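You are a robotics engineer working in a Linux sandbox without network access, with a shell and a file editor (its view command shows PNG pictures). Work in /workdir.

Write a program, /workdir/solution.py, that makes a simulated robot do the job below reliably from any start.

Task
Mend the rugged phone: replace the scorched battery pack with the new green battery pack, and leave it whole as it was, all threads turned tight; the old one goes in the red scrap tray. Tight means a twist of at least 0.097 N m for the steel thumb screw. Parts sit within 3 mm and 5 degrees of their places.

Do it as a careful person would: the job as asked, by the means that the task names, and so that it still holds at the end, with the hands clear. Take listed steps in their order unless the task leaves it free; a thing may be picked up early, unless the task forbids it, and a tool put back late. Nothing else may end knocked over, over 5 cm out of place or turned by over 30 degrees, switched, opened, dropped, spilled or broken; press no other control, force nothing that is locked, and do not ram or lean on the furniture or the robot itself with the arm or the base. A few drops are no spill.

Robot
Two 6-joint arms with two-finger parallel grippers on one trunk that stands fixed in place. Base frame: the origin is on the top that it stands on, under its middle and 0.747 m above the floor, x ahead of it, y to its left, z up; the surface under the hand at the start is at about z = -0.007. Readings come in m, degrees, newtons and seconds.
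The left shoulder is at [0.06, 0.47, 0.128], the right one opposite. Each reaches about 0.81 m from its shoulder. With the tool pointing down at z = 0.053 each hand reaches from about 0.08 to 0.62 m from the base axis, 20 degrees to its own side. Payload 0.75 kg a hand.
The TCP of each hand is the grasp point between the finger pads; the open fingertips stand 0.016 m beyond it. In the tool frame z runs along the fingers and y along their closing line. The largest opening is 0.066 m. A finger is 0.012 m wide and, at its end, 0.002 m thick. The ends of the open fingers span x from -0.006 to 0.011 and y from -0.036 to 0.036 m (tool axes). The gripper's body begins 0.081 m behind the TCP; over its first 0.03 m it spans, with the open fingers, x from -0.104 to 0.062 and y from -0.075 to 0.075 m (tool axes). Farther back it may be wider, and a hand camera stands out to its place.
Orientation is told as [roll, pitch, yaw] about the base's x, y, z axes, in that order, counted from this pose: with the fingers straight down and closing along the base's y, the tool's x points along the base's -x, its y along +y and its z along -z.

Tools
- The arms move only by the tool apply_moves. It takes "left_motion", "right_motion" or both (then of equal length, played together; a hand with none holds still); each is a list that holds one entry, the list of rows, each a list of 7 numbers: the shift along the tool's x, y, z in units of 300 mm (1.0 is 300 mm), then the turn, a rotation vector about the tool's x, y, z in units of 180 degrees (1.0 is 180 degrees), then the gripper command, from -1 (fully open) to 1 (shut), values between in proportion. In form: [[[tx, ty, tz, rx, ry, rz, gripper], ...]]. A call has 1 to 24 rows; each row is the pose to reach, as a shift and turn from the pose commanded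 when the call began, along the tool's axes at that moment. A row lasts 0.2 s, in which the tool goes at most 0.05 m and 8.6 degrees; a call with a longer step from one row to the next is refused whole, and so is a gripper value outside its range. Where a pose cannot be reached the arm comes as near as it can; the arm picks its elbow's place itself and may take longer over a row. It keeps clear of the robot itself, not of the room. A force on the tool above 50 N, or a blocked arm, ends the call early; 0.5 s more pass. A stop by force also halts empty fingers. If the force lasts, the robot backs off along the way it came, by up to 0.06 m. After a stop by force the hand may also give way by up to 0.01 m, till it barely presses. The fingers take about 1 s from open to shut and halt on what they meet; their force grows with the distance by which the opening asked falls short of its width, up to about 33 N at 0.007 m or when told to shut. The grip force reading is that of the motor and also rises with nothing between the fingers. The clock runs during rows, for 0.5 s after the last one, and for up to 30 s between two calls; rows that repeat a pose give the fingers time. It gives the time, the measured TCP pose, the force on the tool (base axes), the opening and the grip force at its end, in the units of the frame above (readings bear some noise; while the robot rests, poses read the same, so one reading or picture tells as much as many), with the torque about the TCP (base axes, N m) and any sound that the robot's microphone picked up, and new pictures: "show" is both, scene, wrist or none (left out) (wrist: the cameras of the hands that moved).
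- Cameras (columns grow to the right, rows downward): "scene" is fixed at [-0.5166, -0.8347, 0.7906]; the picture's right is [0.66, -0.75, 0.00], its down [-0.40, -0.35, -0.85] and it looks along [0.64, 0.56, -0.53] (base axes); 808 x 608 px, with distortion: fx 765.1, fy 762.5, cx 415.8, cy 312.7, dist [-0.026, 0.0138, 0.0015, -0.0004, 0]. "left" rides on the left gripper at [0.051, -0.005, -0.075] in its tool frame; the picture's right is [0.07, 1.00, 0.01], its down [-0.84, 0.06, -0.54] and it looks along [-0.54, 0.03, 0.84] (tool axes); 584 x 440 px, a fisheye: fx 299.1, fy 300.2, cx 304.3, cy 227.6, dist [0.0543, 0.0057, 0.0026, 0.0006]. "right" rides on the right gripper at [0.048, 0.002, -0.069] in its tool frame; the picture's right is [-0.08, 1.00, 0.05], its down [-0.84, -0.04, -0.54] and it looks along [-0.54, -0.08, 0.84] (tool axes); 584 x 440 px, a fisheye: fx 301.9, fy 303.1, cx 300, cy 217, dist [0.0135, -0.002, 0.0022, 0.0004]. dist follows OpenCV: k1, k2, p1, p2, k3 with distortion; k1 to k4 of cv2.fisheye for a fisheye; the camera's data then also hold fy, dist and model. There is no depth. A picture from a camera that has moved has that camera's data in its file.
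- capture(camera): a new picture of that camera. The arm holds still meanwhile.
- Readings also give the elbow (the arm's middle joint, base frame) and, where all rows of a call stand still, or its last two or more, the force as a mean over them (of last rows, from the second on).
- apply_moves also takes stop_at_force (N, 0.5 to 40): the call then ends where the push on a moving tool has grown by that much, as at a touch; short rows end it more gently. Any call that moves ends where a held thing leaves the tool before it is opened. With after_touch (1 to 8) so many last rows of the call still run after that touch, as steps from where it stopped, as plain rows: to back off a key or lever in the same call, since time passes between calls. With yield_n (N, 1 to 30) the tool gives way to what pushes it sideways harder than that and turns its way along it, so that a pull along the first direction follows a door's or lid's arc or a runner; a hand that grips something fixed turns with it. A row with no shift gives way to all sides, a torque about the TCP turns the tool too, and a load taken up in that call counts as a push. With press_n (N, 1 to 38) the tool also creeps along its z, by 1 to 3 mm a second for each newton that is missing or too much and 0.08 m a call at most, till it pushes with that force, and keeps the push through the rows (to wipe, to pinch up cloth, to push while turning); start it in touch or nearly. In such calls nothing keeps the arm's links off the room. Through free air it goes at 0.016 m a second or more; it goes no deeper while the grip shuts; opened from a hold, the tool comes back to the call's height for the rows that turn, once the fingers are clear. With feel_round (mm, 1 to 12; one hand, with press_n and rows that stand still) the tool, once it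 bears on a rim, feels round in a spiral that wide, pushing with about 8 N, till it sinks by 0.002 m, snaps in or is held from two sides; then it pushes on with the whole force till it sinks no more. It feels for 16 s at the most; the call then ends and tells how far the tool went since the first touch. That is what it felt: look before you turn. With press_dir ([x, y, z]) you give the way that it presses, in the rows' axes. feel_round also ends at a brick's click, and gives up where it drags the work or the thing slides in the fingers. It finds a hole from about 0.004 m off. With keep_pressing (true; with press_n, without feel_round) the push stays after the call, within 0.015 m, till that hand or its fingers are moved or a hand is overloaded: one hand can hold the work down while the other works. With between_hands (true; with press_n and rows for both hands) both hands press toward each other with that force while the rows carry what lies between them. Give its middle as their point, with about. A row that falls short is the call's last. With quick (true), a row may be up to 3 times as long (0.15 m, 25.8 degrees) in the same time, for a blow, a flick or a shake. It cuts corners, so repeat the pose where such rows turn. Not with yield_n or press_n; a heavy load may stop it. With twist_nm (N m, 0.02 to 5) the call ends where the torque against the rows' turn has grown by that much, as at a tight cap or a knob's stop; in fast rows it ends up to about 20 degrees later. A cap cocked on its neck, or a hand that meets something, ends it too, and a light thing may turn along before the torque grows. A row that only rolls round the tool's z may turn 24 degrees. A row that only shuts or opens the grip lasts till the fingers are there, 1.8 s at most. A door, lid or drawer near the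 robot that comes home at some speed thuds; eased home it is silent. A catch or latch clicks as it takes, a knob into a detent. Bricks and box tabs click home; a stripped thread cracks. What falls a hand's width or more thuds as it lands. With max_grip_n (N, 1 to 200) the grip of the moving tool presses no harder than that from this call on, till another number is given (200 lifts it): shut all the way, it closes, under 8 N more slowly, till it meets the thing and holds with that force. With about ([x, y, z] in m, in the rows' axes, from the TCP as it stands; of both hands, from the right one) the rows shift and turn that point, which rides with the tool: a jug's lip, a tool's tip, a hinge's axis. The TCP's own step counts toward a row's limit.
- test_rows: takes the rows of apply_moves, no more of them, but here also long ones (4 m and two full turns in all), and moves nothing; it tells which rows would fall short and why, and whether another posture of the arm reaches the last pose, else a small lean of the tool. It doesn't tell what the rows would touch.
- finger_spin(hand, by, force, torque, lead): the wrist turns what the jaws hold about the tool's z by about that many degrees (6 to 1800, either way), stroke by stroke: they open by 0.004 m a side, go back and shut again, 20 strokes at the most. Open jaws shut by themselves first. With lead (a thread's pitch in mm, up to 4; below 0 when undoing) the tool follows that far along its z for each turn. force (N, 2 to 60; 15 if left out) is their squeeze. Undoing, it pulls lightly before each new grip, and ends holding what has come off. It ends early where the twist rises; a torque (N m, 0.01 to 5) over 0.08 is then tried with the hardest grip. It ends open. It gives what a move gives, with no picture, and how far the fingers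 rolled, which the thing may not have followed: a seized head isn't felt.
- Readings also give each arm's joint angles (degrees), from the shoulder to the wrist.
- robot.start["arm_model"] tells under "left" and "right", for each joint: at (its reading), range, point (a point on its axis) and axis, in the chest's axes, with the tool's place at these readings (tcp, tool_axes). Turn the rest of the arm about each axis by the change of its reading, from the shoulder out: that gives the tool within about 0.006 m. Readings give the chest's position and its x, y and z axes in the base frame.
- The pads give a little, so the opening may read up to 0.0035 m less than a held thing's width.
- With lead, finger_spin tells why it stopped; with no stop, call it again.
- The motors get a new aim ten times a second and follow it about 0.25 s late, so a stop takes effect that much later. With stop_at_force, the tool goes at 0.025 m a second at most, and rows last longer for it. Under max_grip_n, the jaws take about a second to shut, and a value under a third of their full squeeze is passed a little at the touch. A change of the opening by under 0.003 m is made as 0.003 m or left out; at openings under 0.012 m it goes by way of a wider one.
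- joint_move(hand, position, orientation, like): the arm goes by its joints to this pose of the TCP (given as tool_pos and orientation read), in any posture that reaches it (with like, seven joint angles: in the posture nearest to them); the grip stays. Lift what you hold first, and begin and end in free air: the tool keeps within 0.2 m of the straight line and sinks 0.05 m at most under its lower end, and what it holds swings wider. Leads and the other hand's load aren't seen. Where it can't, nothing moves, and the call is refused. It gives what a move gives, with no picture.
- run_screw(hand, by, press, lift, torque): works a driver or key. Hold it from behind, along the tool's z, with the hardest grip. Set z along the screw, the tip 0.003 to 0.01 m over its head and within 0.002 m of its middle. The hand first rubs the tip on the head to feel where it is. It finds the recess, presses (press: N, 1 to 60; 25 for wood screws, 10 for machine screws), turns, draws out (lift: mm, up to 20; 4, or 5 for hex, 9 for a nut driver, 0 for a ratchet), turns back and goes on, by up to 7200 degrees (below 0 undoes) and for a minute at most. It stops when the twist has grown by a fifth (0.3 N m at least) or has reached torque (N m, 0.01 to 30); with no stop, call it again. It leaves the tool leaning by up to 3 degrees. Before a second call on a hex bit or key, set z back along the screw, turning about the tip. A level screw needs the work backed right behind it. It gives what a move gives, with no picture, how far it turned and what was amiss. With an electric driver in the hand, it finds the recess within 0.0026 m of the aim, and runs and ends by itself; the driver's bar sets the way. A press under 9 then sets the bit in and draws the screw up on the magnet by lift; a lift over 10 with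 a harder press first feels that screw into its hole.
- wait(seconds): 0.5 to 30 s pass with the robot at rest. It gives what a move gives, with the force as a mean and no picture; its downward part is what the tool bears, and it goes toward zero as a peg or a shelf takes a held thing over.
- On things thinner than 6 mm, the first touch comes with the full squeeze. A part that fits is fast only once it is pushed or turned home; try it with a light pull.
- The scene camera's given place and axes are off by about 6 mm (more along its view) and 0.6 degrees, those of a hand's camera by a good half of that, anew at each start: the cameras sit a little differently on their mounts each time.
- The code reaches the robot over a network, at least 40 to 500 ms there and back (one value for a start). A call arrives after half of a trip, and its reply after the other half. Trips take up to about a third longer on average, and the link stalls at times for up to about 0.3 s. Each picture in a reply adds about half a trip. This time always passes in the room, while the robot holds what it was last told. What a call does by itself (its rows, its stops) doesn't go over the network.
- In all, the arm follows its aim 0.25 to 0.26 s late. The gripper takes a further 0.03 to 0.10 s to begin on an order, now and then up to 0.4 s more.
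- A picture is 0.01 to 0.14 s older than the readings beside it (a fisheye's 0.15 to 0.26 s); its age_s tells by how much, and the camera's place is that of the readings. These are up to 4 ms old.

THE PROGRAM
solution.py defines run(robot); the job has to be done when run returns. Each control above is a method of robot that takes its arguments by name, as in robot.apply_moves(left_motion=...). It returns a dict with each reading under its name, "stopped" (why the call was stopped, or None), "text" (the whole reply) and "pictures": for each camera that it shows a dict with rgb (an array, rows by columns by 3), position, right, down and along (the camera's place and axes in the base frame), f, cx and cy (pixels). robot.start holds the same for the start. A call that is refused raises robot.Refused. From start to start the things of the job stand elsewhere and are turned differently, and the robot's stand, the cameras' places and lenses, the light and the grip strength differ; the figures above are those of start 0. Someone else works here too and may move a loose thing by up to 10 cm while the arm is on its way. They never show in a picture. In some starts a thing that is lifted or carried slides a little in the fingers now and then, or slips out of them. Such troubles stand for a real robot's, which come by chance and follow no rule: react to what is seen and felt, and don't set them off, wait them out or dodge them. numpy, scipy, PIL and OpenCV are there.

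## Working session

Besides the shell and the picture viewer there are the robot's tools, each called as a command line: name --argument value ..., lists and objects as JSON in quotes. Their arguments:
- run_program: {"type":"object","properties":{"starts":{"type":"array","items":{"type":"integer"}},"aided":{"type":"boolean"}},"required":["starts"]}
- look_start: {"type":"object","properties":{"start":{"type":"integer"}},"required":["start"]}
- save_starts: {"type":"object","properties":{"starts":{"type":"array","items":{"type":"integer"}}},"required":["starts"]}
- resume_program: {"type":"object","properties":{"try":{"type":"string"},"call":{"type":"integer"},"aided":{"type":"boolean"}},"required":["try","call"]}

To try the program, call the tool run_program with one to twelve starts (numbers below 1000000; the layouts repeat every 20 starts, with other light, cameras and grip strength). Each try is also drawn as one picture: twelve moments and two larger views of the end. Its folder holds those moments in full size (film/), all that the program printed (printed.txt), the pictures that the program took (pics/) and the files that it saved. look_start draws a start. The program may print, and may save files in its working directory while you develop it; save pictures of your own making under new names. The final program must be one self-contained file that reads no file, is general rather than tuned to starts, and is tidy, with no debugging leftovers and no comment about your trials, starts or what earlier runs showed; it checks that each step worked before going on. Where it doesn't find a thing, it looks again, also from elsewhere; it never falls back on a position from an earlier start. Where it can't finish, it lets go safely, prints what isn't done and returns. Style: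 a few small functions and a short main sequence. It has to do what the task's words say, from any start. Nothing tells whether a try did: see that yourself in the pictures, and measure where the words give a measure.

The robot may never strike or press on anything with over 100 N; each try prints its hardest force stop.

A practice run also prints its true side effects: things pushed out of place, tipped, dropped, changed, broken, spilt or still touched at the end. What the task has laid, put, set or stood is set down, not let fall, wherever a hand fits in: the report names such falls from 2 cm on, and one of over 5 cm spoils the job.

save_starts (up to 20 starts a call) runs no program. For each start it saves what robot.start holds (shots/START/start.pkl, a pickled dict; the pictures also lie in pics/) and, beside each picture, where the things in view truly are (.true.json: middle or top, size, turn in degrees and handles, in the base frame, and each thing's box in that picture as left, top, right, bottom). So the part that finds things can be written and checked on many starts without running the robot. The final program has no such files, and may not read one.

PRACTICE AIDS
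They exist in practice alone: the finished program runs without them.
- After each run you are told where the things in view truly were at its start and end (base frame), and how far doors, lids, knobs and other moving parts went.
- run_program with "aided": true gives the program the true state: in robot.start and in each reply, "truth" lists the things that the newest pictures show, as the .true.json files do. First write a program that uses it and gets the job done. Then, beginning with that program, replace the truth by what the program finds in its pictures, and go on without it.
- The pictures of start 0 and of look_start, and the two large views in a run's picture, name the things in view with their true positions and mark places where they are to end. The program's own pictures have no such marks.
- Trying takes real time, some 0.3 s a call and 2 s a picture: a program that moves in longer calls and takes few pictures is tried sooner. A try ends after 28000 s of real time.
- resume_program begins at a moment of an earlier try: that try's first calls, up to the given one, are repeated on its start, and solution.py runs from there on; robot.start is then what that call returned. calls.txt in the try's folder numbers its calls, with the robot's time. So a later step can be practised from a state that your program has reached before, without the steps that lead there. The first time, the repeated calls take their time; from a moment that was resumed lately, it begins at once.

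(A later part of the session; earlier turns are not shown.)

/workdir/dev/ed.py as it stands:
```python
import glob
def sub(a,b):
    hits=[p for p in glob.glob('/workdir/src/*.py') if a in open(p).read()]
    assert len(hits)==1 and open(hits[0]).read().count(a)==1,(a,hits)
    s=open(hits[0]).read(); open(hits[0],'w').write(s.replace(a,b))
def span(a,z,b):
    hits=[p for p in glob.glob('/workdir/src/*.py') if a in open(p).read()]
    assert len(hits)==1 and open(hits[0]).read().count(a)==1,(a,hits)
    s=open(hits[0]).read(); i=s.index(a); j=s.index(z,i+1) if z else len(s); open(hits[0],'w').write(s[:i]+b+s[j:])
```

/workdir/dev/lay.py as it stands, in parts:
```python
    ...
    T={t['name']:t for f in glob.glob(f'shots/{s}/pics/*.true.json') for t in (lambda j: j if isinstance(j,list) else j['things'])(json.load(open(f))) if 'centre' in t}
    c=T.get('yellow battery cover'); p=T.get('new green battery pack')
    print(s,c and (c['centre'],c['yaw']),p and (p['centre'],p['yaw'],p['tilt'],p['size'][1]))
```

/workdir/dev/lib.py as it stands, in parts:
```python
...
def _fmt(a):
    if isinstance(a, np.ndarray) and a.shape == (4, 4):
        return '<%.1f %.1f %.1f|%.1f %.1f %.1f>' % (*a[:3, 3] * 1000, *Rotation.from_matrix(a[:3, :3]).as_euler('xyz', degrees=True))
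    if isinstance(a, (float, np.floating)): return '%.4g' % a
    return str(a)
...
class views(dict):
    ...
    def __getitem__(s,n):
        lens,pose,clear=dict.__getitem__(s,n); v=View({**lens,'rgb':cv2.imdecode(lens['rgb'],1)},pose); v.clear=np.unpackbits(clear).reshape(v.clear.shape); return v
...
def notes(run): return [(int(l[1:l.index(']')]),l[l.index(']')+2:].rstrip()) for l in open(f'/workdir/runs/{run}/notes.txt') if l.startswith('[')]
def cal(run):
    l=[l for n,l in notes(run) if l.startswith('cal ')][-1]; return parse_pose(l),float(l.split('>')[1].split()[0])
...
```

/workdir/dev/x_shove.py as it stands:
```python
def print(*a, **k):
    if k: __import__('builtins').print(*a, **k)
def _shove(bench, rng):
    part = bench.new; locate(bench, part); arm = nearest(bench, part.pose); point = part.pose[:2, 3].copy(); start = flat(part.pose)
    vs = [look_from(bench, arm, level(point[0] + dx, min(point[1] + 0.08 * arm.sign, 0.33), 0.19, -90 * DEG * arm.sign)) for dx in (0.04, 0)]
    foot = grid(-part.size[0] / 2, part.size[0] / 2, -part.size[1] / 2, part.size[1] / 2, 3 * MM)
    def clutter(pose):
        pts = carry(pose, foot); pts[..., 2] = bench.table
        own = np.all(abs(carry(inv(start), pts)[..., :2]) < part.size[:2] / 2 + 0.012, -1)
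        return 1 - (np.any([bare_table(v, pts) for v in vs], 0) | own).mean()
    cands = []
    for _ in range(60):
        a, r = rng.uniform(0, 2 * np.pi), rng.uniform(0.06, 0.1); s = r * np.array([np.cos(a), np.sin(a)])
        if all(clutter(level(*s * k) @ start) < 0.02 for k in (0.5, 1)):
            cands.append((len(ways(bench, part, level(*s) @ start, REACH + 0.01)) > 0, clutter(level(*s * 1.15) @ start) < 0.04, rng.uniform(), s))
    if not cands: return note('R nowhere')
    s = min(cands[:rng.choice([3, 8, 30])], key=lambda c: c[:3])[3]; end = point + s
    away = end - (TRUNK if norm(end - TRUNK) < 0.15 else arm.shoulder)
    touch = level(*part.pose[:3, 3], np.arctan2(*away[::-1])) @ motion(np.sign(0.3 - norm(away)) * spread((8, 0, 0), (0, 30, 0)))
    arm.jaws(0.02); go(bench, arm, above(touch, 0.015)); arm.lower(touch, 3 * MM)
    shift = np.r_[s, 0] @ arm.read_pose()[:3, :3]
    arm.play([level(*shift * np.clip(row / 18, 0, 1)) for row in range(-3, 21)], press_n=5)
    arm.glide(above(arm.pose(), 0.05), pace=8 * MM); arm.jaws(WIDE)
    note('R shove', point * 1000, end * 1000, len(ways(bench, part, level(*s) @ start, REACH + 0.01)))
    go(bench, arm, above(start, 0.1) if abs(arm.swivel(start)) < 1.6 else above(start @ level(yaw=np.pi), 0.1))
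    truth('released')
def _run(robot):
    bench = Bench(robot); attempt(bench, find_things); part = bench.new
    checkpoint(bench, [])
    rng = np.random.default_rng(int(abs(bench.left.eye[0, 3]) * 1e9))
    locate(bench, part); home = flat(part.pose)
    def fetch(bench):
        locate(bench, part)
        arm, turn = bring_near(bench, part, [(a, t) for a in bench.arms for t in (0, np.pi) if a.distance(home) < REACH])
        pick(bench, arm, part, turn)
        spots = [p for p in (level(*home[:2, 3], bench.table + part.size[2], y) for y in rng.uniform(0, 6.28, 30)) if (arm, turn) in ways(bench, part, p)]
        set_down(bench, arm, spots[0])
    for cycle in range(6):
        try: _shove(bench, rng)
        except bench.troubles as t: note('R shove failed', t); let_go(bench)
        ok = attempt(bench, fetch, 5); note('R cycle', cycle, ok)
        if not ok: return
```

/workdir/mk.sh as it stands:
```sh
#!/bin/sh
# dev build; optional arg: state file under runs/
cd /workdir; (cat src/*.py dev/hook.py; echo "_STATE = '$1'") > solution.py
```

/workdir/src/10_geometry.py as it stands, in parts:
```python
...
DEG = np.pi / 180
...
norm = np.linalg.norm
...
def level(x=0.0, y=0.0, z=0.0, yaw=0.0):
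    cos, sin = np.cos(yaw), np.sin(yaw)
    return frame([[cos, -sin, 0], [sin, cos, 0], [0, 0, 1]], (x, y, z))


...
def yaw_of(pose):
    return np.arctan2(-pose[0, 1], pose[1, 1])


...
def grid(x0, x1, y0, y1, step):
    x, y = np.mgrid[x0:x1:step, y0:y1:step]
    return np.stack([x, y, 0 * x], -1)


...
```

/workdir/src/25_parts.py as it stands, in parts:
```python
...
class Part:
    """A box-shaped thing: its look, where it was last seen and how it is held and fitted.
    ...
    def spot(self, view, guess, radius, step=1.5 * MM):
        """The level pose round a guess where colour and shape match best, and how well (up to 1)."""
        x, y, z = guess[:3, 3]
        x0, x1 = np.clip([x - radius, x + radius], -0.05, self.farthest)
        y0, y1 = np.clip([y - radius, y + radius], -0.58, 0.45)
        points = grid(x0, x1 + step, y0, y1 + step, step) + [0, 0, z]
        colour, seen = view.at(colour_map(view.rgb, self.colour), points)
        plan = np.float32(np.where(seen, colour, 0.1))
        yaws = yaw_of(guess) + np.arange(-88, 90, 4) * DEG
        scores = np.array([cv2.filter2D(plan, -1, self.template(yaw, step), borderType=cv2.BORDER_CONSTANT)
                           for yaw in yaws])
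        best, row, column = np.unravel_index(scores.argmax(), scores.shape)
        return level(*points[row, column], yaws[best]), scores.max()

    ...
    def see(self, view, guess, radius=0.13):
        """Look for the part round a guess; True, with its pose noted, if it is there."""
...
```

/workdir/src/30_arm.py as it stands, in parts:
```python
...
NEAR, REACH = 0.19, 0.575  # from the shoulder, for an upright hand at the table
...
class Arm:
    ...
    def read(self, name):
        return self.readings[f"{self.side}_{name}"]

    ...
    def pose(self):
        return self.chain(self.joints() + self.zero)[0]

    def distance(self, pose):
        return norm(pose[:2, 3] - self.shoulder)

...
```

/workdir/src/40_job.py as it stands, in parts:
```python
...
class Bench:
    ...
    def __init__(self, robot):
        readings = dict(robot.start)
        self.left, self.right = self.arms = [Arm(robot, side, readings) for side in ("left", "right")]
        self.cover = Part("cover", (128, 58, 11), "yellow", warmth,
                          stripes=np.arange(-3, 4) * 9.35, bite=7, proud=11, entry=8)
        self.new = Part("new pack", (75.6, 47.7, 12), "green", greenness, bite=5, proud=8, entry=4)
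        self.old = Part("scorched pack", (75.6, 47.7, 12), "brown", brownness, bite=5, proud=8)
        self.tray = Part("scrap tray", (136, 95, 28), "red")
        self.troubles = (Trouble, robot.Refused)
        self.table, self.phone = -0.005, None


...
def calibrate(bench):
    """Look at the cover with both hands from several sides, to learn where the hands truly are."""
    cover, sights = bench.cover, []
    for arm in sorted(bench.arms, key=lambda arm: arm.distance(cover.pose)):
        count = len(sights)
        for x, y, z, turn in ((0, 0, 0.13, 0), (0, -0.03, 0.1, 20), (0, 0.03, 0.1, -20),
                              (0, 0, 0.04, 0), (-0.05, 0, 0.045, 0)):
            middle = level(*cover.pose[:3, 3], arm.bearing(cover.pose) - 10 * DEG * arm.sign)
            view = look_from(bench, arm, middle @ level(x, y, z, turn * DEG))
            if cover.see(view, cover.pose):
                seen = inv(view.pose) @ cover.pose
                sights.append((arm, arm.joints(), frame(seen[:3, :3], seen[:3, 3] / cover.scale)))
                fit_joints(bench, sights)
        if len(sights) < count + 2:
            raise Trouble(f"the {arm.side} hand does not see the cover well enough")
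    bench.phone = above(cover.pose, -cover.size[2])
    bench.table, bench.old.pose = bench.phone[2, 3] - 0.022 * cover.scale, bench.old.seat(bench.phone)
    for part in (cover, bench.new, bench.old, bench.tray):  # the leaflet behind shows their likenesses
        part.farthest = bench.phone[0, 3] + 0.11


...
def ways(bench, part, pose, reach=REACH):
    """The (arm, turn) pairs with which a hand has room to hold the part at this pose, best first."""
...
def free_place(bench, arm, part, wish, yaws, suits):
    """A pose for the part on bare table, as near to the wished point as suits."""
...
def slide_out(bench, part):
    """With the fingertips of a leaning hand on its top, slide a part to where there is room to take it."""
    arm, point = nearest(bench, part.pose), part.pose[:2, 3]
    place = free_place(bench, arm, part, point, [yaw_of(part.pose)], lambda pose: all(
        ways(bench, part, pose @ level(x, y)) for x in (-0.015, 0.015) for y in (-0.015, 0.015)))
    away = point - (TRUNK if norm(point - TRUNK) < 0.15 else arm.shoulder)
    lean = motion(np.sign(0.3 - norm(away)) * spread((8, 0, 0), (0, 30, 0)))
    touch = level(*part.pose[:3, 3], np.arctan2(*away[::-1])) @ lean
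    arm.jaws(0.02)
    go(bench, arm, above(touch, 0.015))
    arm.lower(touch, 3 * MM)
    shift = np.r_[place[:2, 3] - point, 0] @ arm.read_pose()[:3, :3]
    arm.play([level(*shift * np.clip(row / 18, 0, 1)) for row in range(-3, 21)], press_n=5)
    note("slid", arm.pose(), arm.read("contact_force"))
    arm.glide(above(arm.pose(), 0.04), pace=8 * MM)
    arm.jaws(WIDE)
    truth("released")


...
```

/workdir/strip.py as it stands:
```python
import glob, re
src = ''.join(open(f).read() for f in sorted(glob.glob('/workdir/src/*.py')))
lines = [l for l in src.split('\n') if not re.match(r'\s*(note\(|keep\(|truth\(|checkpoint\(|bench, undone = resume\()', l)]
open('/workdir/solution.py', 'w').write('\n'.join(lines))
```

View /workdir/pics/m.png

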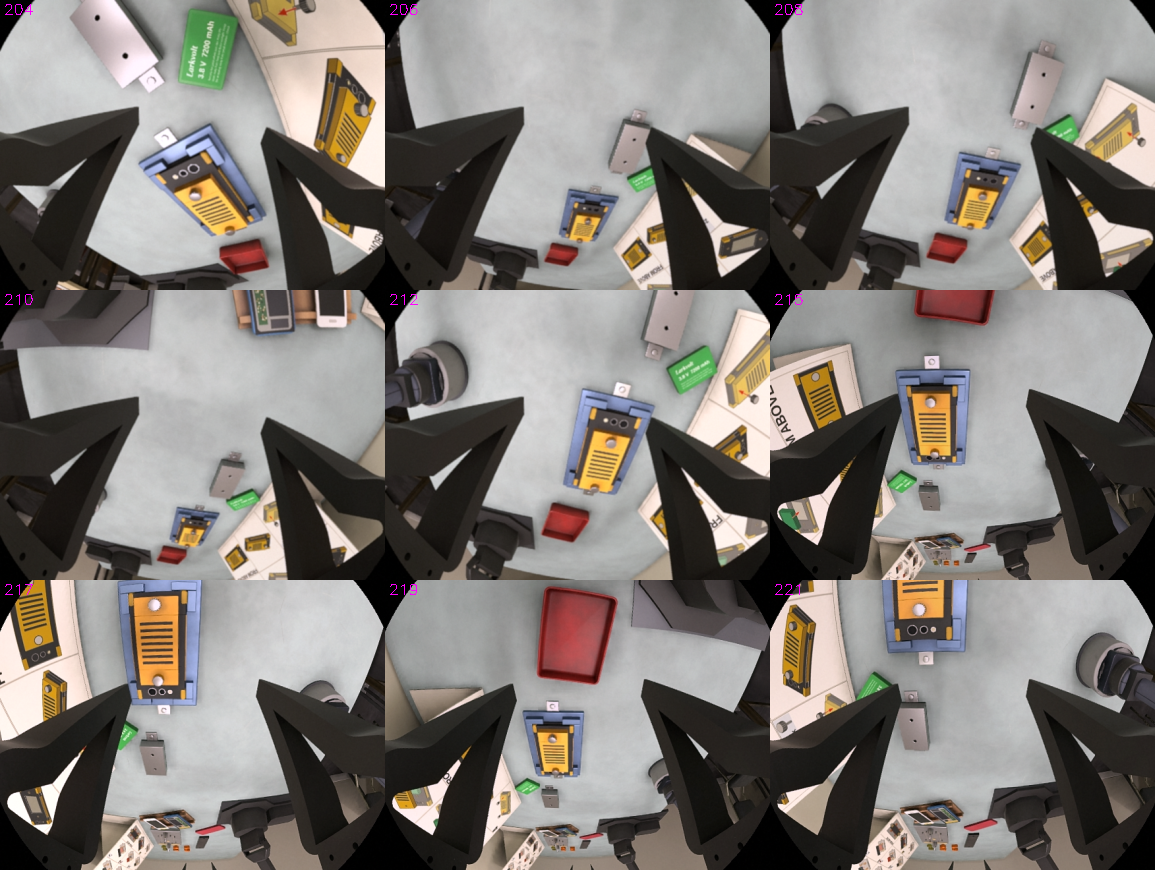

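```bash
cd /workdir && cp src/25_parts.py /tmp/25_old.py && python - <<'E'
exec(open('/workdir/dev/ed.py').read())
sub('''        points = grid(x0, x1 + step, y0, y1 + step, step) + [0, 0, z]
''','''        points = grid(x0 - 0.03, x1 + 0.03, y0, y1 + step, step) + [0, 0, z]
''')
sub('''        best, row, column =''','''        scores *= points[..., 0] < self.farthest
        best, row, column =''')
sub("[x - radius, x + radius], -0.05,","[x - radius, x + radius], -0.04,")
sub('''    place = free_place(bench, arm, part, point, [yaw_of(part.pose)], lambda pose: all(
        ways(bench, part, pose @ level(x, y)) for x in (-0.015, 0.015) for y in (-0.015, 0.015)))
''','''    around = [level(x, y) for x in (-0.015, 0.015) for y in (-0.015, 0.015)]
    place = free_place(bench, arm, part, point, [yaw_of(part.pose)], lambda pose: (
        arm.distance(pose) < REACH - 0.06 and all(ways(bench, part, pose @ miss) for miss in around)))
''')
E
python - <<'E'
exec(open('dev/lib.py').read())
def note(*a): pass
New=Part; exec(open('/tmp/25_old.py').read()); Old=Part
tot=dif=0
for run in ['071_start1103','071_start1117','071_start1111','064_start900','064_start909','064_start905','066_start1019']:
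    V=views(run); C,s=cal(run)
    ks=[k for k in V if dict.__getitem__(V,k)[1][2,3]>0.2]
    if run=='071_start1103': ks=[k for k in V if 198<k<=237]
    for k in ks[:16]:
        v=V[k]
        for args,kw,h in ((("new pack",(75.6,47.7,12),"green",greenness),{},.012),(("cover",(128,58,11),"yellow",warmth),dict(stripes=np.arange(-3,4)*9.35),.011),(("old",(75.6,47.7,12),"brown",brownness),{},.012),(("tray",(136,95,28),"red"),{},.028)):
            r=[]
            for P in (Old,New):
                p=P(*args,**kw); p.scale=1 if args[0]=='tray' else s; p.farthest=C[0,3]+.11
                r.append(p.pose if p.see(v,level(z=C[2,3]-.033*s+h,yaw=90*DEG),1) else None)
            tot+=1
            if (r[0] is None)!=(r[1] is None) or (r[0] is not None and norm((r[0]-r[1])[:2,3])>.01): dif+=1; print(run,k,args[0],*map(_fmt,r),flush=True)
print(tot,dif)
E
```

```text
071_start1103 204 new pack None <404.9 58.9 9.0|0.2 0.2 44.6>
071_start1103 208 new pack None <404.0 59.3 8.8|0.0 3.5 41.2>
071_start1103 210 new pack None <401.9 63.6 11.9|-0.1 -1.6 45.3>
071_start1103 212 new pack None <403.6 58.7 9.1|-0.2 -1.2 45.1>
071_start1103 215 new pack None <406.0 55.3 10.4|-0.7 0.5 45.6>
071_start1103 217 new pack None <405.7 57.1 9.7|-0.4 0.6 44.9>
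071_start1103 219 new pack None <404.4 46.3 13.4|-0.8 0.6 45.5>
071_start1103 221 new pack None <400.0 53.8 9.9|-0.2 -0.1 44.7>
071_start1103 224 new pack None <402.7 58.1 10.1|0.4 -1.0 45.5>
071_start1103 234 new pack None <399.2 73.3 15.6|-0.1 -1.7 46.2>
071_start1103 237 new pack None <398.4 31.5 16.5|-0.3 -4.9 45.2>
071_start1103 237 old <370.8 420.2 8.9|-1.9 -0.8 24.6> <419.4 423.5 11.9|-3.2 -4.6 2.0>
071_start1117 30 old None <360.1 219.8 -19.5|8.9 -4.3 79.7>
071_start1117 32 old <231.6 6.6 14.2|5.8 12.8 94.7> None
071_start1117 43 tray <233.5 -245.5 20.8|0.0 0.0 86.0> <237.5 -196.0 20.8|0.0 0.0 86.0>
071_start1117 46 new pack <142.2 256.1 3.3|-0.1 -1.0 107.8> <145.3 244.3 5.5|0.6 -6.0 108.5>
071_start1117 132 tray <235.0 -203.5 20.8|0.0 0.0 86.0> <233.0 -239.5 20.8|0.0 0.0 86.0>
071_start1111 31 old <245.5 -7.9 14.3|0.5 -10.9 85.5> <240.0 -16.5 26.2|6.4 -14.3 80.9>
064_start900 14 old <321.2 -154.5 3.1|-0.2 5.6 81.6> <453.1 401.9 1.3|7.9 7.1 105.8>
064_start900 18 old <326.4 -169.3 15.3|4.0 10.7 85.4> <339.3 -179.9 1.6|-0.5 3.9 82.4>
064_start900 20 old <336.0 -183.5 29.2|-1.5 0.4 83.0> None
064_start900 29 cover <326.4 -179.0 24.8|-0.5 -0.1 85.3> None
064_start900 38 old None <442.9 -379.5 2.6|8.8 2.4 14.2>
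064_start900 41 old <406.9 402.7 7.5|0.4 0.3 45.9> <428.1 370.1 0.4|9.3 1.2 127.9>
064_start900 45 cover <328.9 -185.6 21.3|0.3 -1.4 85.4> <463.1 -400.3 -30.1|-9.6 -7.2 87.8>
064_start900 287 old <322.2 -180.0 17.3|2.3 13.7 86.6> <335.2 -169.6 19.0|-3.2 13.3 82.3>
064_start900 289 old <415.9 408.0 6.9|-6.0 -2.4 40.3> None
064_start909 41 cover <359.9 63.1 26.5|0.1 0.1 97.1> None
064_start905 346 old <375.1 -80.5 9.6|-0.3 -2.6 92.8> None
066_start1019 18 old <251.3 25.8 -13.0|-1.2 1.2 93.7> None
066_start1019 20 old None <240.0 31.5 3.1|-5.2 12.6 91.1>
066_start1019 29 old <270.0 0.1 -9.6|-0.0 -2.2 87.6> <254.2 17.8 28.0|-0.3 -0.0 87.6>
066_start1019 29 tray <226.0 -191.5 17.4|0.0 0.0 78.0> <222.5 -212.5 17.4|0.0 0.0 78.0>
066_start1019 41 tray <239.5 -221.5 17.4|0.0 0.0 82.0> <245.0 -181.0 17.4|0.0 0.0 82.0>
066_start1019 291 old <283.9 -6.3 -11.6|-3.0 -4.8 93.5> <283.7 8.2 -12.7|-3.6 -4.6 93.4>
444 35
```

```bash
cd /workdir && cp /tmp/25_old.py src/25_parts.py && python - <<'E'
exec(open('/workdir/dev/ed.py').read())
sub("[x - radius, x + radius], -0.05,","[x - radius, x + radius], -0.08,")
sub("part.farthest = bench.phone[0, 3] + 0.11","part.farthest = bench.phone[0, 3] + (0.14 if part is bench.new else 0.11)")
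E
ls -d runs/0{44,45,49,58}_* | tr '\n' ' '; cat > /tmp/fp.py <<'E'
exec(open('dev/lib.py').read())
L=[]
def note(*a): L.append(a)
for run in sys.argv[1:]:
    V=views(run); C,s=cal(run); N=notes(run)
    t0=[n for n,l in N if "next ['put the scorched" in l][0]
    ks=[k for k in V if dict.__getitem__(V,k)[1][2,3]>0.24 and k>25]
    for k in ks[:12]:
        v=V[k]; out=[]
        for args,h in ((("new",(75.6,47.7,12),"green",greenness),.012),(("old",(75.6,47.7,12),"brown",brownness),.012)):
            if args[0]=='old' and k<t0: continue
            p=Part(*args); p.scale=s; p.farthest=C[0,3]+(.14 if args[0]=='new' else .11)
            if p.see(v,level(z=C[2,3]-.033*s+h,yaw=90*DEG),1):
                T=[(abs(n-k),eval(l[l.index('['):])[0]) for n,l in N if 'TRUE' in l and ('new green' if args[0]=='new' else 'scorched') in l]
                ok=min(norm(np.array(t[:2])-p.pose[:2,3]) for _,t in T)<.04
                if not ok or args[0]=='old': print(run,k,args[0],'TRUE' if ok else 'FALSE',_fmt(p.pose),'%.2f %.2f'%(L[-1][4],L[-1][6]),flush=True)
            elif args[0]=='new' and L[-1][4]>.25: print(run,k,'new rejected',_fmt(L[-1][2]),'%.2f %.2f'%(L[-1][4],L[-1][6]))
E
(python /tmp/fp.py $(cd runs; ls -d 064_*) > /tmp/a.txt 2>&1 &  python /tmp/fp.py $(cd runs; ls -d 058_* 049_start51*) > /tmp/b.txt 2>&1; wait); cat /tmp/a.txt /tmp/b.txt
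```

```text
runs/044_start300 runs/044_start301 runs/044_start302 runs/044_start304 runs/044_start305 runs/044_start307 runs/044_start310 runs/044_start311 runs/044_start312 runs/044_start313 runs/044_start314 runs/044_start317 runs/045_start402 runs/045_start403 runs/045_start404 runs/045_start406 runs/045_start408 runs/045_start409 runs/045_start410 runs/045_start412 runs/045_start415 runs/045_start416 runs/045_start418 runs/045_start419 runs/049_start500 runs/049_start501 runs/049_start505 runs/049_start507 runs/049_start508 runs/049_start509 runs/049_start511 runs/049_start513 runs/049_start514 runs/049_start515 runs/049_start517 runs/049_start518 runs/058_start602 runs/058_start611 runs/058_start612 runs/058_start613 runs/058_start614 runs/058_start615 runs/058_start616 runs/058_start617 runs/058_start618 runs/058_start619 runs/058_start700 runs/058_start702 064_start901 361 old TRUE <254.4 -353.5 12.2|-1.6 -0.7 91.5> 0.60 1.00
064_start901 363 old TRUE <253.3 -348.3 14.5|-1.6 0.4 89.6> 0.69 1.00
064_start901 365 old TRUE <251.9 -340.6 16.2|-1.2 0.5 89.9> 0.75 1.00
064_start902 382 old TRUE <338.2 -256.9 16.2|-3.5 1.6 72.5> 0.81 0.98
064_start902 384 old TRUE <335.0 -246.7 22.3|-3.5 1.2 73.8> 0.83 1.00
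064_start902 386 old TRUE <335.6 -255.8 15.4|-3.7 1.8 78.3> 0.62 0.76
064_start903 371 old TRUE <255.7 -349.6 13.6|-3.0 0.6 83.1> 0.66 1.00
064_start903 373 old TRUE <255.2 -343.2 16.5|-2.6 1.9 81.5> 0.74 1.00
064_start903 375 old TRUE <254.5 -340.6 18.0|-1.9 0.6 82.8> 0.76 1.00
064_start904 376 old TRUE <295.5 -384.8 12.8|1.5 2.7 106.1> 0.46 1.00
064_start904 378 old TRUE <296.3 -382.6 13.5|1.0 3.4 105.9> 0.54 1.00
064_start904 380 old TRUE <294.7 -376.4 15.5|0.7 1.7 105.1> 0.59 0.98
064_start905 389 old TRUE <374.0 -327.6 8.7|-3.3 0.8 85.0> 0.44 0.96
064_start905 391 old TRUE <375.2 -323.2 10.5|-2.1 1.4 80.7> 0.50 0.98
064_start905 393 old TRUE <375.6 -318.0 12.1|-1.5 2.1 80.7> 0.53 0.97
064_start906 40 new rejected <96.2 197.9 7.5|-4.2 6.8 142.5> 0.54 0.54
064_start907 40 new rejected <245.8 193.9 12.3|-6.5 5.1 111.1> 0.56 0.60
064_start907 297 new rejected <241.2 198.6 8.3|-2.8 6.1 116.4> 0.54 0.58
064_start908 336 old TRUE <283.8 48.9 17.9|0.1 2.8 96.2> 0.25 0.78
064_start908 338 old TRUE <303.4 35.5 -2.0|-0.7 1.5 6.4> 0.46 0.64
064_start909 367 old TRUE <349.5 25.3 10.5|2.1 -0.3 99.6> 0.38 0.79
064_start909 604 old TRUE <380.5 -134.3 18.4|-2.4 0.7 98.2> 0.50 1.00
064_start909 606 old TRUE <385.2 -149.1 9.5|-0.1 3.0 97.2> 0.44 0.97
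049_start511 258 new rejected <73.6 272.9 8.3|-4.5 7.3 118.6> 0.64 0.60
049_start515 333 old TRUE <359.5 29.1 11.7|1.3 0.8 174.0> 0.51 0.67
049_start517 343 old TRUE <235.2 -219.4 16.3|-1.1 1.2 85.7> 0.44 0.98
049_start517 345 old TRUE <232.5 -220.6 19.1|-0.9 -0.2 86.0> 0.43 1.00
058_start602 388 old TRUE <337.8 -255.4 15.5|-2.7 1.1 73.0> 0.64 0.99
058_start602 390 old TRUE <336.4 -248.7 20.3|-3.6 1.0 73.6> 0.70 0.99
058_start602 392 old TRUE <331.0 -239.9 27.9|-6.2 -1.8 75.7> 0.70 0.96
058_start611 289 new rejected <72.8 264.6 13.5|-7.0 8.3 120.8> 0.65 0.55
058_start611 389 old TRUE <217.4 -234.1 17.1|0.1 0.2 94.2> 0.37 0.97
058_start612 328 old TRUE <335.7 34.8 -0.3|-0.1 0.2 87.1> 0.36 0.89
058_start612 332 old TRUE <328.0 43.1 -5.0|1.0 0.7 175.9> 0.49 0.64
058_start619 44 new rejected <149.8 260.0 2.3|-4.1 5.9 127.5> 0.57 0.54
058_start702 390 old TRUE <337.7 -253.7 17.1|-3.8 1.6 73.1> 0.71 0.99
058_start702 392 old TRUE <335.6 -247.1 20.9|-3.3 1.3 73.6> 0.76 1.00
058_start702 394 old TRUE <335.8 -247.0 22.1|-3.6 0.7 75.3> 0.69 0.98
```

```bash
cd /workdir && sed -i "s/except bench.troubles as t: note('R shove failed', t); let_go(bench)/except bench.troubles as t: note('R shove failed', t); attempt(bench, let_go, 1)/; s/for cycle in range(6)/for cycle in range(5)/" dev/x_shove.py && sed -i "s/^    away = end - (TRUNK/    arm = nearest(bench, level(*end))\n    away = end - (TRUNK/" dev/x_shove.py && ./mk.sh && cat dev/x_shove.py >> solution.py
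```

```text
(no output)
```

run_program --starts '[1103,1118,1100,1105,1107,1113]' --aided true

```text
start 1103: the program ran to its end; ended at 440 s after 282 calls; force stops 0; side effects: none; picture: runs/072_start1103/film.png
truly, at the start (base frame, m): new green battery pack middle [0.368, 0.026, 0.003], turned 19.0 degrees; yellow battery cover middle [0.301, -0.12, 0.024], turned -93.0 degrees; steel thumb screw middle [0.304, -0.068, 0.028], turned -10.0 degrees; steel thumb screw middle [0.299, -0.171, 0.027], turned 38.0 degrees; red scrap tray top [0.254, -0.348, 0.001], turned -100.0 degrees; rugged phone middle [0.302, -0.108, 0.012], turned -93.0 degrees; leaflet middle [0.541, -0.051, 0.139], turned -94.0 degrees; red scrap tray middle [0.254, -0.348, 0.012], turned -100.0 degrees
truly, at the end (base frame, m): new green battery pack middle [0.37, 0.025, 0.008], turned 58.0 degrees; yellow battery cover middle [0.301, -0.12, 0.024], turned -93.0 degrees; steel thumb screw middle [0.304, -0.068, 0.028], turned -10.0 degrees; steel thumb screw middle [0.299, -0.171, 0.027], turned 38.0 degrees; red scrap tray top [0.254, -0.348, 0.001], turned -100.0 degrees; rugged phone middle [0.302, -0.108, 0.012], turned -93.0 degrees; leaflet middle [0.542, -0.051, 0.139], turned -94.0 degrees; red scrap tray middle [0.254, -0.348, 0.012], turned -100.0 degrees

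start 1118: the program ran to its end; ended at 837 s after 451 calls; force stops 0; side effects: none; picture: runs/072_start1118/film.png
truly, at the start (base frame, m): new green battery pack middle [0.158, 0.016, 0.0], turned 128.0 degrees; yellow battery cover middle [0.258, -0.087, 0.022], turned -93.0 degrees; steel thumb screw middle [0.261, -0.033, 0.026], turned 72.0 degrees; steel thumb screw middle [0.255, -0.141, 0.025], turned -93.0 degrees; red scrap tray top [0.215, -0.316, -0.002], turned -104.0 degrees; leaflet middle [0.449, -0.02, 0.136], turned -92.0 degrees; rugged phone middle [0.259, -0.075, 0.009], turned -93.0 degrees; red scrap tray middle [0.215, -0.316, 0.008], turned -104.0 degrees
truly, at the end (base frame, m): new green battery pack middle [0.16, 0.013, 0.0], turned -172.0 degrees; yellow battery cover middle [0.258, -0.087, 0.022], turned -93.0 degrees; steel thumb screw middle [0.261, -0.033, 0.026], turned 72.0 degrees; steel thumb screw middle [0.255, -0.141, 0.025], turned -93.0 degrees; red scrap tray top [0.215, -0.316, -0.002], turned -104.0 degrees; rugged phone middle [0.259, -0.075, 0.009], turned -93.0 degrees; screenless blue phone middle [0.259, 0.452, 0.015], turned -62.0 degrees; ribbed parts rest middle [0.306, 0.477, 0.003], turned -62.0 degrees; new white screen middle [0.348, 0.5, 0.013], turned -62.0 degrees; leaflet middle [0.449, -0.02, 0.136], turned -92.0 degrees; red scrap tray middle [0.215, -0.316, 0.008], turned -104.0 degrees

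start 1100: the program ran to its end; ended at 733 s after 364 calls; force stops 0; side effects: none; picture: runs/072_start1100/film.png
truly, at the start (base frame, m): new green battery pack middle [0.296, 0.002, -0.001], turned -43.0 degrees; yellow battery cover middle [0.327, -0.174, 0.02], turned -95.0 degrees; steel thumb screw middle [0.331, -0.123, 0.023], turned 157.0 degrees; steel thumb screw middle [0.322, -0.225, 0.024], turned -164.0 degrees; red scrap tray top [0.287, -0.411, -0.003], turned -88.0 degrees; screenless blue phone middle [0.412, 0.459, 0.014], turned -137.0 degrees; leaflet middle [0.485, -0.27, 0.123], turned -98.0 degrees; ribbed parts rest middle [0.446, 0.423, 0.001], turned -137.0 degrees; new white screen middle [0.476, 0.39, 0.011], turned -137.0 degrees; red scrap tray middle [0.287, -0.411, 0.007], turned -88.0 degrees; red press pad middle [0.293, 0.616, -0.002], turned -87.0 degrees; rugged phone middle [0.328, -0.162, 0.008], turned -95.0 degrees; leaflet middle [0.655, 0.662, 0.123], turned -95.0 degrees; black pressure bar middle [0.287, 0.81, -0.002], turned -97.0 degrees
truly, at the end (base frame, m): new green battery pack middle [0.294, 0.003, -0.001], turned 15.0 degrees; yellow battery cover middle [0.327, -0.174, 0.02], turned -95.0 degrees; steel thumb screw middle [0.331, -0.123, 0.023], turned 157.0 degrees; steel thumb screw middle [0.322, -0.225, 0.024], turned -164.0 degrees; red scrap tray top [0.287, -0.411, -0.003], turned -88.0 degrees; rugged phone middle [0.328, -0.162, 0.008], turned -95.0 degrees; red scrap tray middle [0.287, -0.411, 0.007], turned -88.0 degrees; leaflet middle [0.485, -0.27, 0.123], turned -98.0 degrees; new white screen middle [0.476, 0.39, 0.011], turned -137.0 degrees

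start 1105: the program ran to its end; ended at 551 s after 321 calls; force stops 0; side effects: none; picture: runs/072_start1105/film.png
truly, at the start (base frame, m): new green battery pack middle [0.29, 0.102, -0.002], turned -100.0 degrees; yellow battery cover middle [0.371, -0.096, 0.019], turned -87.0 degrees; steel thumb screw middle [0.368, -0.044, 0.022], turned 32.0 degrees; steel thumb screw middle [0.374, -0.148, 0.022], turned -87.0 degrees; red scrap tray top [0.372, -0.325, -0.004], turned -97.0 degrees; leaflet middle [0.568, 0.052, 0.135], turned -81.0 degrees; rugged phone middle [0.37, -0.084, 0.007], turned -87.0 degrees; red scrap tray middle [0.372, -0.325, 0.006], turned -97.0 degrees
truly, at the end (base frame, m): new green battery pack middle [0.293, 0.101, -0.002], turned 169.0 degrees; yellow battery cover middle [0.371, -0.096, 0.019], turned -87.0 degrees; steel thumb screw middle [0.368, -0.044, 0.022], turned 32.0 degrees; steel thumb screw middle [0.374, -0.148, 0.022], turned -87.0 degrees; red scrap tray top [0.372, -0.325, -0.004], turned -97.0 degrees; rugged phone middle [0.37, -0.084, 0.007], turned -87.0 degrees; red scrap tray middle [0.372, -0.325, 0.006], turned -97.0 degrees; leaflet middle [0.568, 0.052, 0.135], turned -81.0 degrees

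start 1107: the program ran to its end; ended at 539 s after 313 calls; force stops 0; side effects: none; picture: runs/072_start1107/film.png
truly, at the start (base frame, m): new green battery pack middle [0.251, 0.21, 0.006], turned -147.0 degrees; yellow battery cover middle [0.339, -0.025, 0.027], turned -93.0 degrees; steel thumb screw middle [0.341, 0.027, 0.03], turned -93.0 degrees; steel thumb screw middle [0.336, -0.077, 0.031], turned 168.0 degrees; red scrap tray top [0.329, -0.236, 0.003], turned -87.0 degrees; rugged phone middle [0.339, -0.013, 0.014], turned -93.0 degrees; red scrap tray middle [0.329, -0.236, 0.014], turned -87.0 degrees; leaflet middle [0.538, -0.113, 0.136], turned -86.0 degrees; screenless blue phone middle [0.349, 0.487, 0.023], turned -58.0 degrees
truly, at the end (base frame, m): new green battery pack middle [0.254, 0.212, 0.006], turned -114.0 degrees; yellow battery cover middle [0.339, -0.025, 0.027], turned -93.0 degrees; steel thumb screw middle [0.341, 0.027, 0.03], turned -93.0 degrees; steel thumb screw middle [0.336, -0.077, 0.031], turned 168.0 degrees; red scrap tray top [0.329, -0.236, 0.003], turned -87.0 degrees; rugged phone middle [0.339, -0.013, 0.014], turned -93.0 degrees; red scrap tray middle [0.329, -0.236, 0.014], turned -87.0 degrees; screenless blue phone middle [0.349, 0.487, 0.023], turned -58.0 degrees; ribbed parts rest middle [0.395, 0.515, 0.009], turned -58.0 degrees; new white screen middle [0.436, 0.54, 0.02], turned -58.0 degrees; leaflet middle [0.538, -0.113, 0.136], turned -86.0 degrees

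start 1113: the program ran to its end; ended at 561 s after 340 calls; force stops 0; side effects: none; picture: runs/072_start1113/film.png
truly, at the start (base frame, m): new green battery pack middle [0.222, -0.038, -0.003], turned -156.0 degrees; yellow battery cover middle [0.346, -0.101, 0.019], turned -96.0 degrees; steel thumb screw middle [0.351, -0.047, 0.022], turned -96.0 degrees; steel thumb screw middle [0.341, -0.154, 0.023], turned -21.0 degrees; red scrap tray top [0.302, -0.336, -0.005], turned -96.0 degrees; leaflet middle [0.536, 0.017, 0.122], turned -90.0 degrees; rugged phone middle [0.347, -0.088, 0.007], turned -96.0 degrees; red scrap tray middle [0.302, -0.336, 0.006], turned -96.0 degrees; screenless blue phone middle [0.343, 0.417, 0.012], turned -43.0 degrees
truly, at the end (base frame, m): new green battery pack middle [0.223, -0.041, -0.003], turned 179.0 degrees; yellow battery cover middle [0.346, -0.101, 0.019], turned -96.0 degrees; steel thumb screw middle [0.351, -0.047, 0.022], turned -96.0 degrees; steel thumb screw middle [0.341, -0.154, 0.023], turned -21.0 degrees; red scrap tray top [0.302, -0.336, -0.005], turned -96.0 degrees; rugged phone middle [0.347, -0.088, 0.007], turned -96.0 degrees; red scrap tray middle [0.302, -0.336, 0.006], turned -96.0 degrees; leaflet middle [0.536, 0.017, 0.122], turned -90.0 degrees
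```

```bash
cd /workdir && for d in runs/072_*; do echo "== $d"; grep -E "\] (R |TROUBLE|slid|CRASH)" $d/notes.txt | grep -v "cycle . True" | cut -c1-130; echo "TEXT: $(grep -c TEXT $d/notes.txt) ok: $(grep -c 'cycle . True' $d/notes.txt)"; done
```

```text
== runs/072_start1100
[65] R shove [297.95   0.25] [295.13  83.3 ] 1
[127] R shove [296.47  -4.83] [229.26  19.58] 3
[189] R shove [297.4   -0.44] [246.77  42.25] 4
[253] R shove [296.27  -2.43] [269.5   87.83] 1
[314] R shove [296.77  -0.22] [279.79  95.51] 2
TEXT: 0 ok: 5
== runs/072_start1103
[49] R nowhere
[88] R nowhere
[127] R nowhere
[179] R shove [369.38  21.43] [411.04  71.77] 2
[242] R shove [369.67  21.94] [405.47  90.49] 2
TEXT: 0 ok: 5
== runs/072_start1105
[61] R shove [292.61 103.67] [217.4   99.68] 2
[116] R shove [294.29 100.85] [254.44 152.16] 2
[170] R shove [292.7  101.97] [206.14 105.67] 2
[225] R shove [295.59 103.41] [228.39 109.  ] 2
[282] R shove [294.38 101.34] [228.7  62. ] 4
TEXT: 0 ok: 5
== runs/072_start1107
[59] R shove [262.19 210.04] [279.66 117.98] 2
[115] R shove [264.78 210.44] [314.76 137.1 ] 2
[170] R shove [266.65 207.83] [284.53 113.67] 2
[224] R shove [264.09 209.41] [196.71 189.05] 2
[275] R shove [267.28 207.59] [295.67 130.51] 2
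TEXT: 0 ok: 5
== runs/072_start1113
[63] R shove [216.56 -38.32] [177.63  37.75] 4
[125] R shove [217.86 -39.83] [230.65  43.84] 4
[182] R shove [218.04 -40.19] [ 191.97 -111.11] 2
[238] R shove [218.87 -37.51] [ 215.21 -117.08] 2
[296] R shove [220.48 -36.54] [149.72 -81.7 ] 4
TEXT: 0 ok: 5
== runs/072_start1118
[61] R shove [156.61  12.27] [101.29 -15.17] 0
[85] slid <79.3 -96.1 6.9|0.9 30.6 -10.1> [2.1, 6.3, 8.2]
[151] R shove [150.62  11.73] [77.96 61.02] 0
[178] slid <146.4 115.3 7.1|-0.4 30.8 49.0> [-0.8, -4.7, 10.8]
[237] R shove [154.61   8.19] [113.7 -47. ] 2
[305] R shove [156.98   9.19] [95.59 36.1 ] 0
[327] slid <116.9 124.6 6.9|-0.7 31.2 28.5> [0.5, -5.8, 10.6]
[388] R shove [157.33   8.42] [104.07 -59.72] 0
[413] slid <116.7 -141.7 6.9|1.2 31.1 -34.1> [1.4, 6.3, 11.0]
TEXT: 0 ok: 5
```

```bash
cd /workdir && python strip.py && python -m py_compile solution.py && grep -n -E "note\(|truth|keep\(|pickle|open\(" solution.py; wc -l solution.py; md5sum solution.py; cp solution.py old/final_c.py; cp -r src old/src_final_c; grep -n "def slide_out" -A19 solution.py; grep -n "def ways" -A11 solution.py; grep -n "def bring_near" -A24 solution.py; awk 'length>120' solution.py
```

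```text
1231 solution.py
0b95decfa7d6b4de72b55bdbbb3daffc  solution.py
862:def slide_out(bench, part):
863-    """With the fingertips of a leaning hand on its top, slide a part to where there is room to take it."""
864-    arm, point = nearest(bench, part.pose), part.pose[:2, 3]
865-    around = [level(x, y) for x in (-0.015, 0.015) for y in (-0.015, 0.015)]
866-    place = free_place(bench, arm, part, point, [yaw_of(part.pose)], lambda pose: (
867-        arm.distance(pose) < REACH - 0.06 and all(ways(bench, part, pose @ miss) for miss in around)))
868-    away = point - (TRUNK if norm(point - TRUNK) < 0.15 else arm.shoulder)
869-    lean = motion(np.sign(0.3 - norm(away)) * spread((8, 0, 0), (0, 30, 0)))
870-    touch = level(*part.pose[:3, 3], np.arctan2(*away[::-1])) @ lean
871-    arm.jaws(0.02)
872-    go(bench, arm, above(touch, 0.015))
873-    arm.lower(touch, 3 * MM)
874-    shift = np.r_[place[:2, 3] - point, 0] @ arm.read_pose()[:3, :3]
875-    arm.play([level(*shift * np.clip(row / 18, 0, 1)) for row in range(-3, 21)], press_n=5)
876-    arm.glide(above(arm.pose(), 0.04), pace=8 * MM)
877-    arm.jaws(WIDE)
878-
879-
880-def lift(bench, arm, height):
881-    """Raise the held part. If the phone hangs on it, set it back and undo the screws more."""
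792:def ways(bench, part, pose, reach=REACH):
793-    """The (arm, turn) pairs with which a hand has room to hold the part at this pose, best first."""
794-    def roomy(arm, hand):
795-        at_leaflet = hand[0, 0] > 0.8 and hand[0, 3] > bench.phone[0, 3] - 0.01
796-        at_trunk = norm(carry(hand, (0.02, 0, 0))[:2] - TRUNK) < 0.103
797-        in_reach = NEAR < arm.distance(hand) < reach and abs(arm.swivel(hand)) < 160 * DEG
798-        return in_reach and not (at_leaflet or at_trunk)
799-
800-    pairs = [(arm, turn) for arm in bench.arms for turn in (0, np.pi) if roomy(arm, part.grasp(pose, turn))]
801-    return sorted(pairs, key=lambda way: (way[0].distance(pose), abs(way[0].swivel(part.grasp(pose, way[1])))))
802-
803-
979:def bring_near(bench, part, wanted):
980-    """One of the wanted ways to take the part; if need be it is first laid where there is one."""
981-    def fitting(pose, *reach):
982-        return [way for way in wanted if way in ways(bench, part, pose, *reach)]
983-
984-    if not ways(bench, part, part.pose, REACH + 0.01):
985-        slide_out(bench, part)
986-        locate(bench, part)
987-    in_the_way = part is not bench.old and within(flat(part.pose), bench.phone, spread((110, 60, 60), 360))
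988-    if in_the_way or not fitting(part.pose):
989-        if not ways(bench, part, part.pose, REACH + 0.01):
990-            raise Trouble(f"no hand reaches the {part.name}")
991-        arm, turn = ways(bench, part, part.pose, REACH + 0.01)[0]
992-        place = free_place(bench, arm, part, (0.19, 0), np.arange(12) * 30 * DEG, lambda pose: (
993-            (arm, turn) in ways(bench, part, pose, REACH - 0.02)
994-            and all(fitting(pose @ level(yaw=slant * DEG), REACH - 0.02) for slant in (-12, 12))))
995-        pick(bench, arm, part, turn)
996-        set_down(bench, arm, place)
997-        locate(bench, part)
998-    if not fitting(part.pose):
999-        raise Trouble(f"the {part.name} does not lie within reach")
1000-    return fitting(part.pose)[0]
1001-
1002-
1003-def is_seated(bench, part):
```

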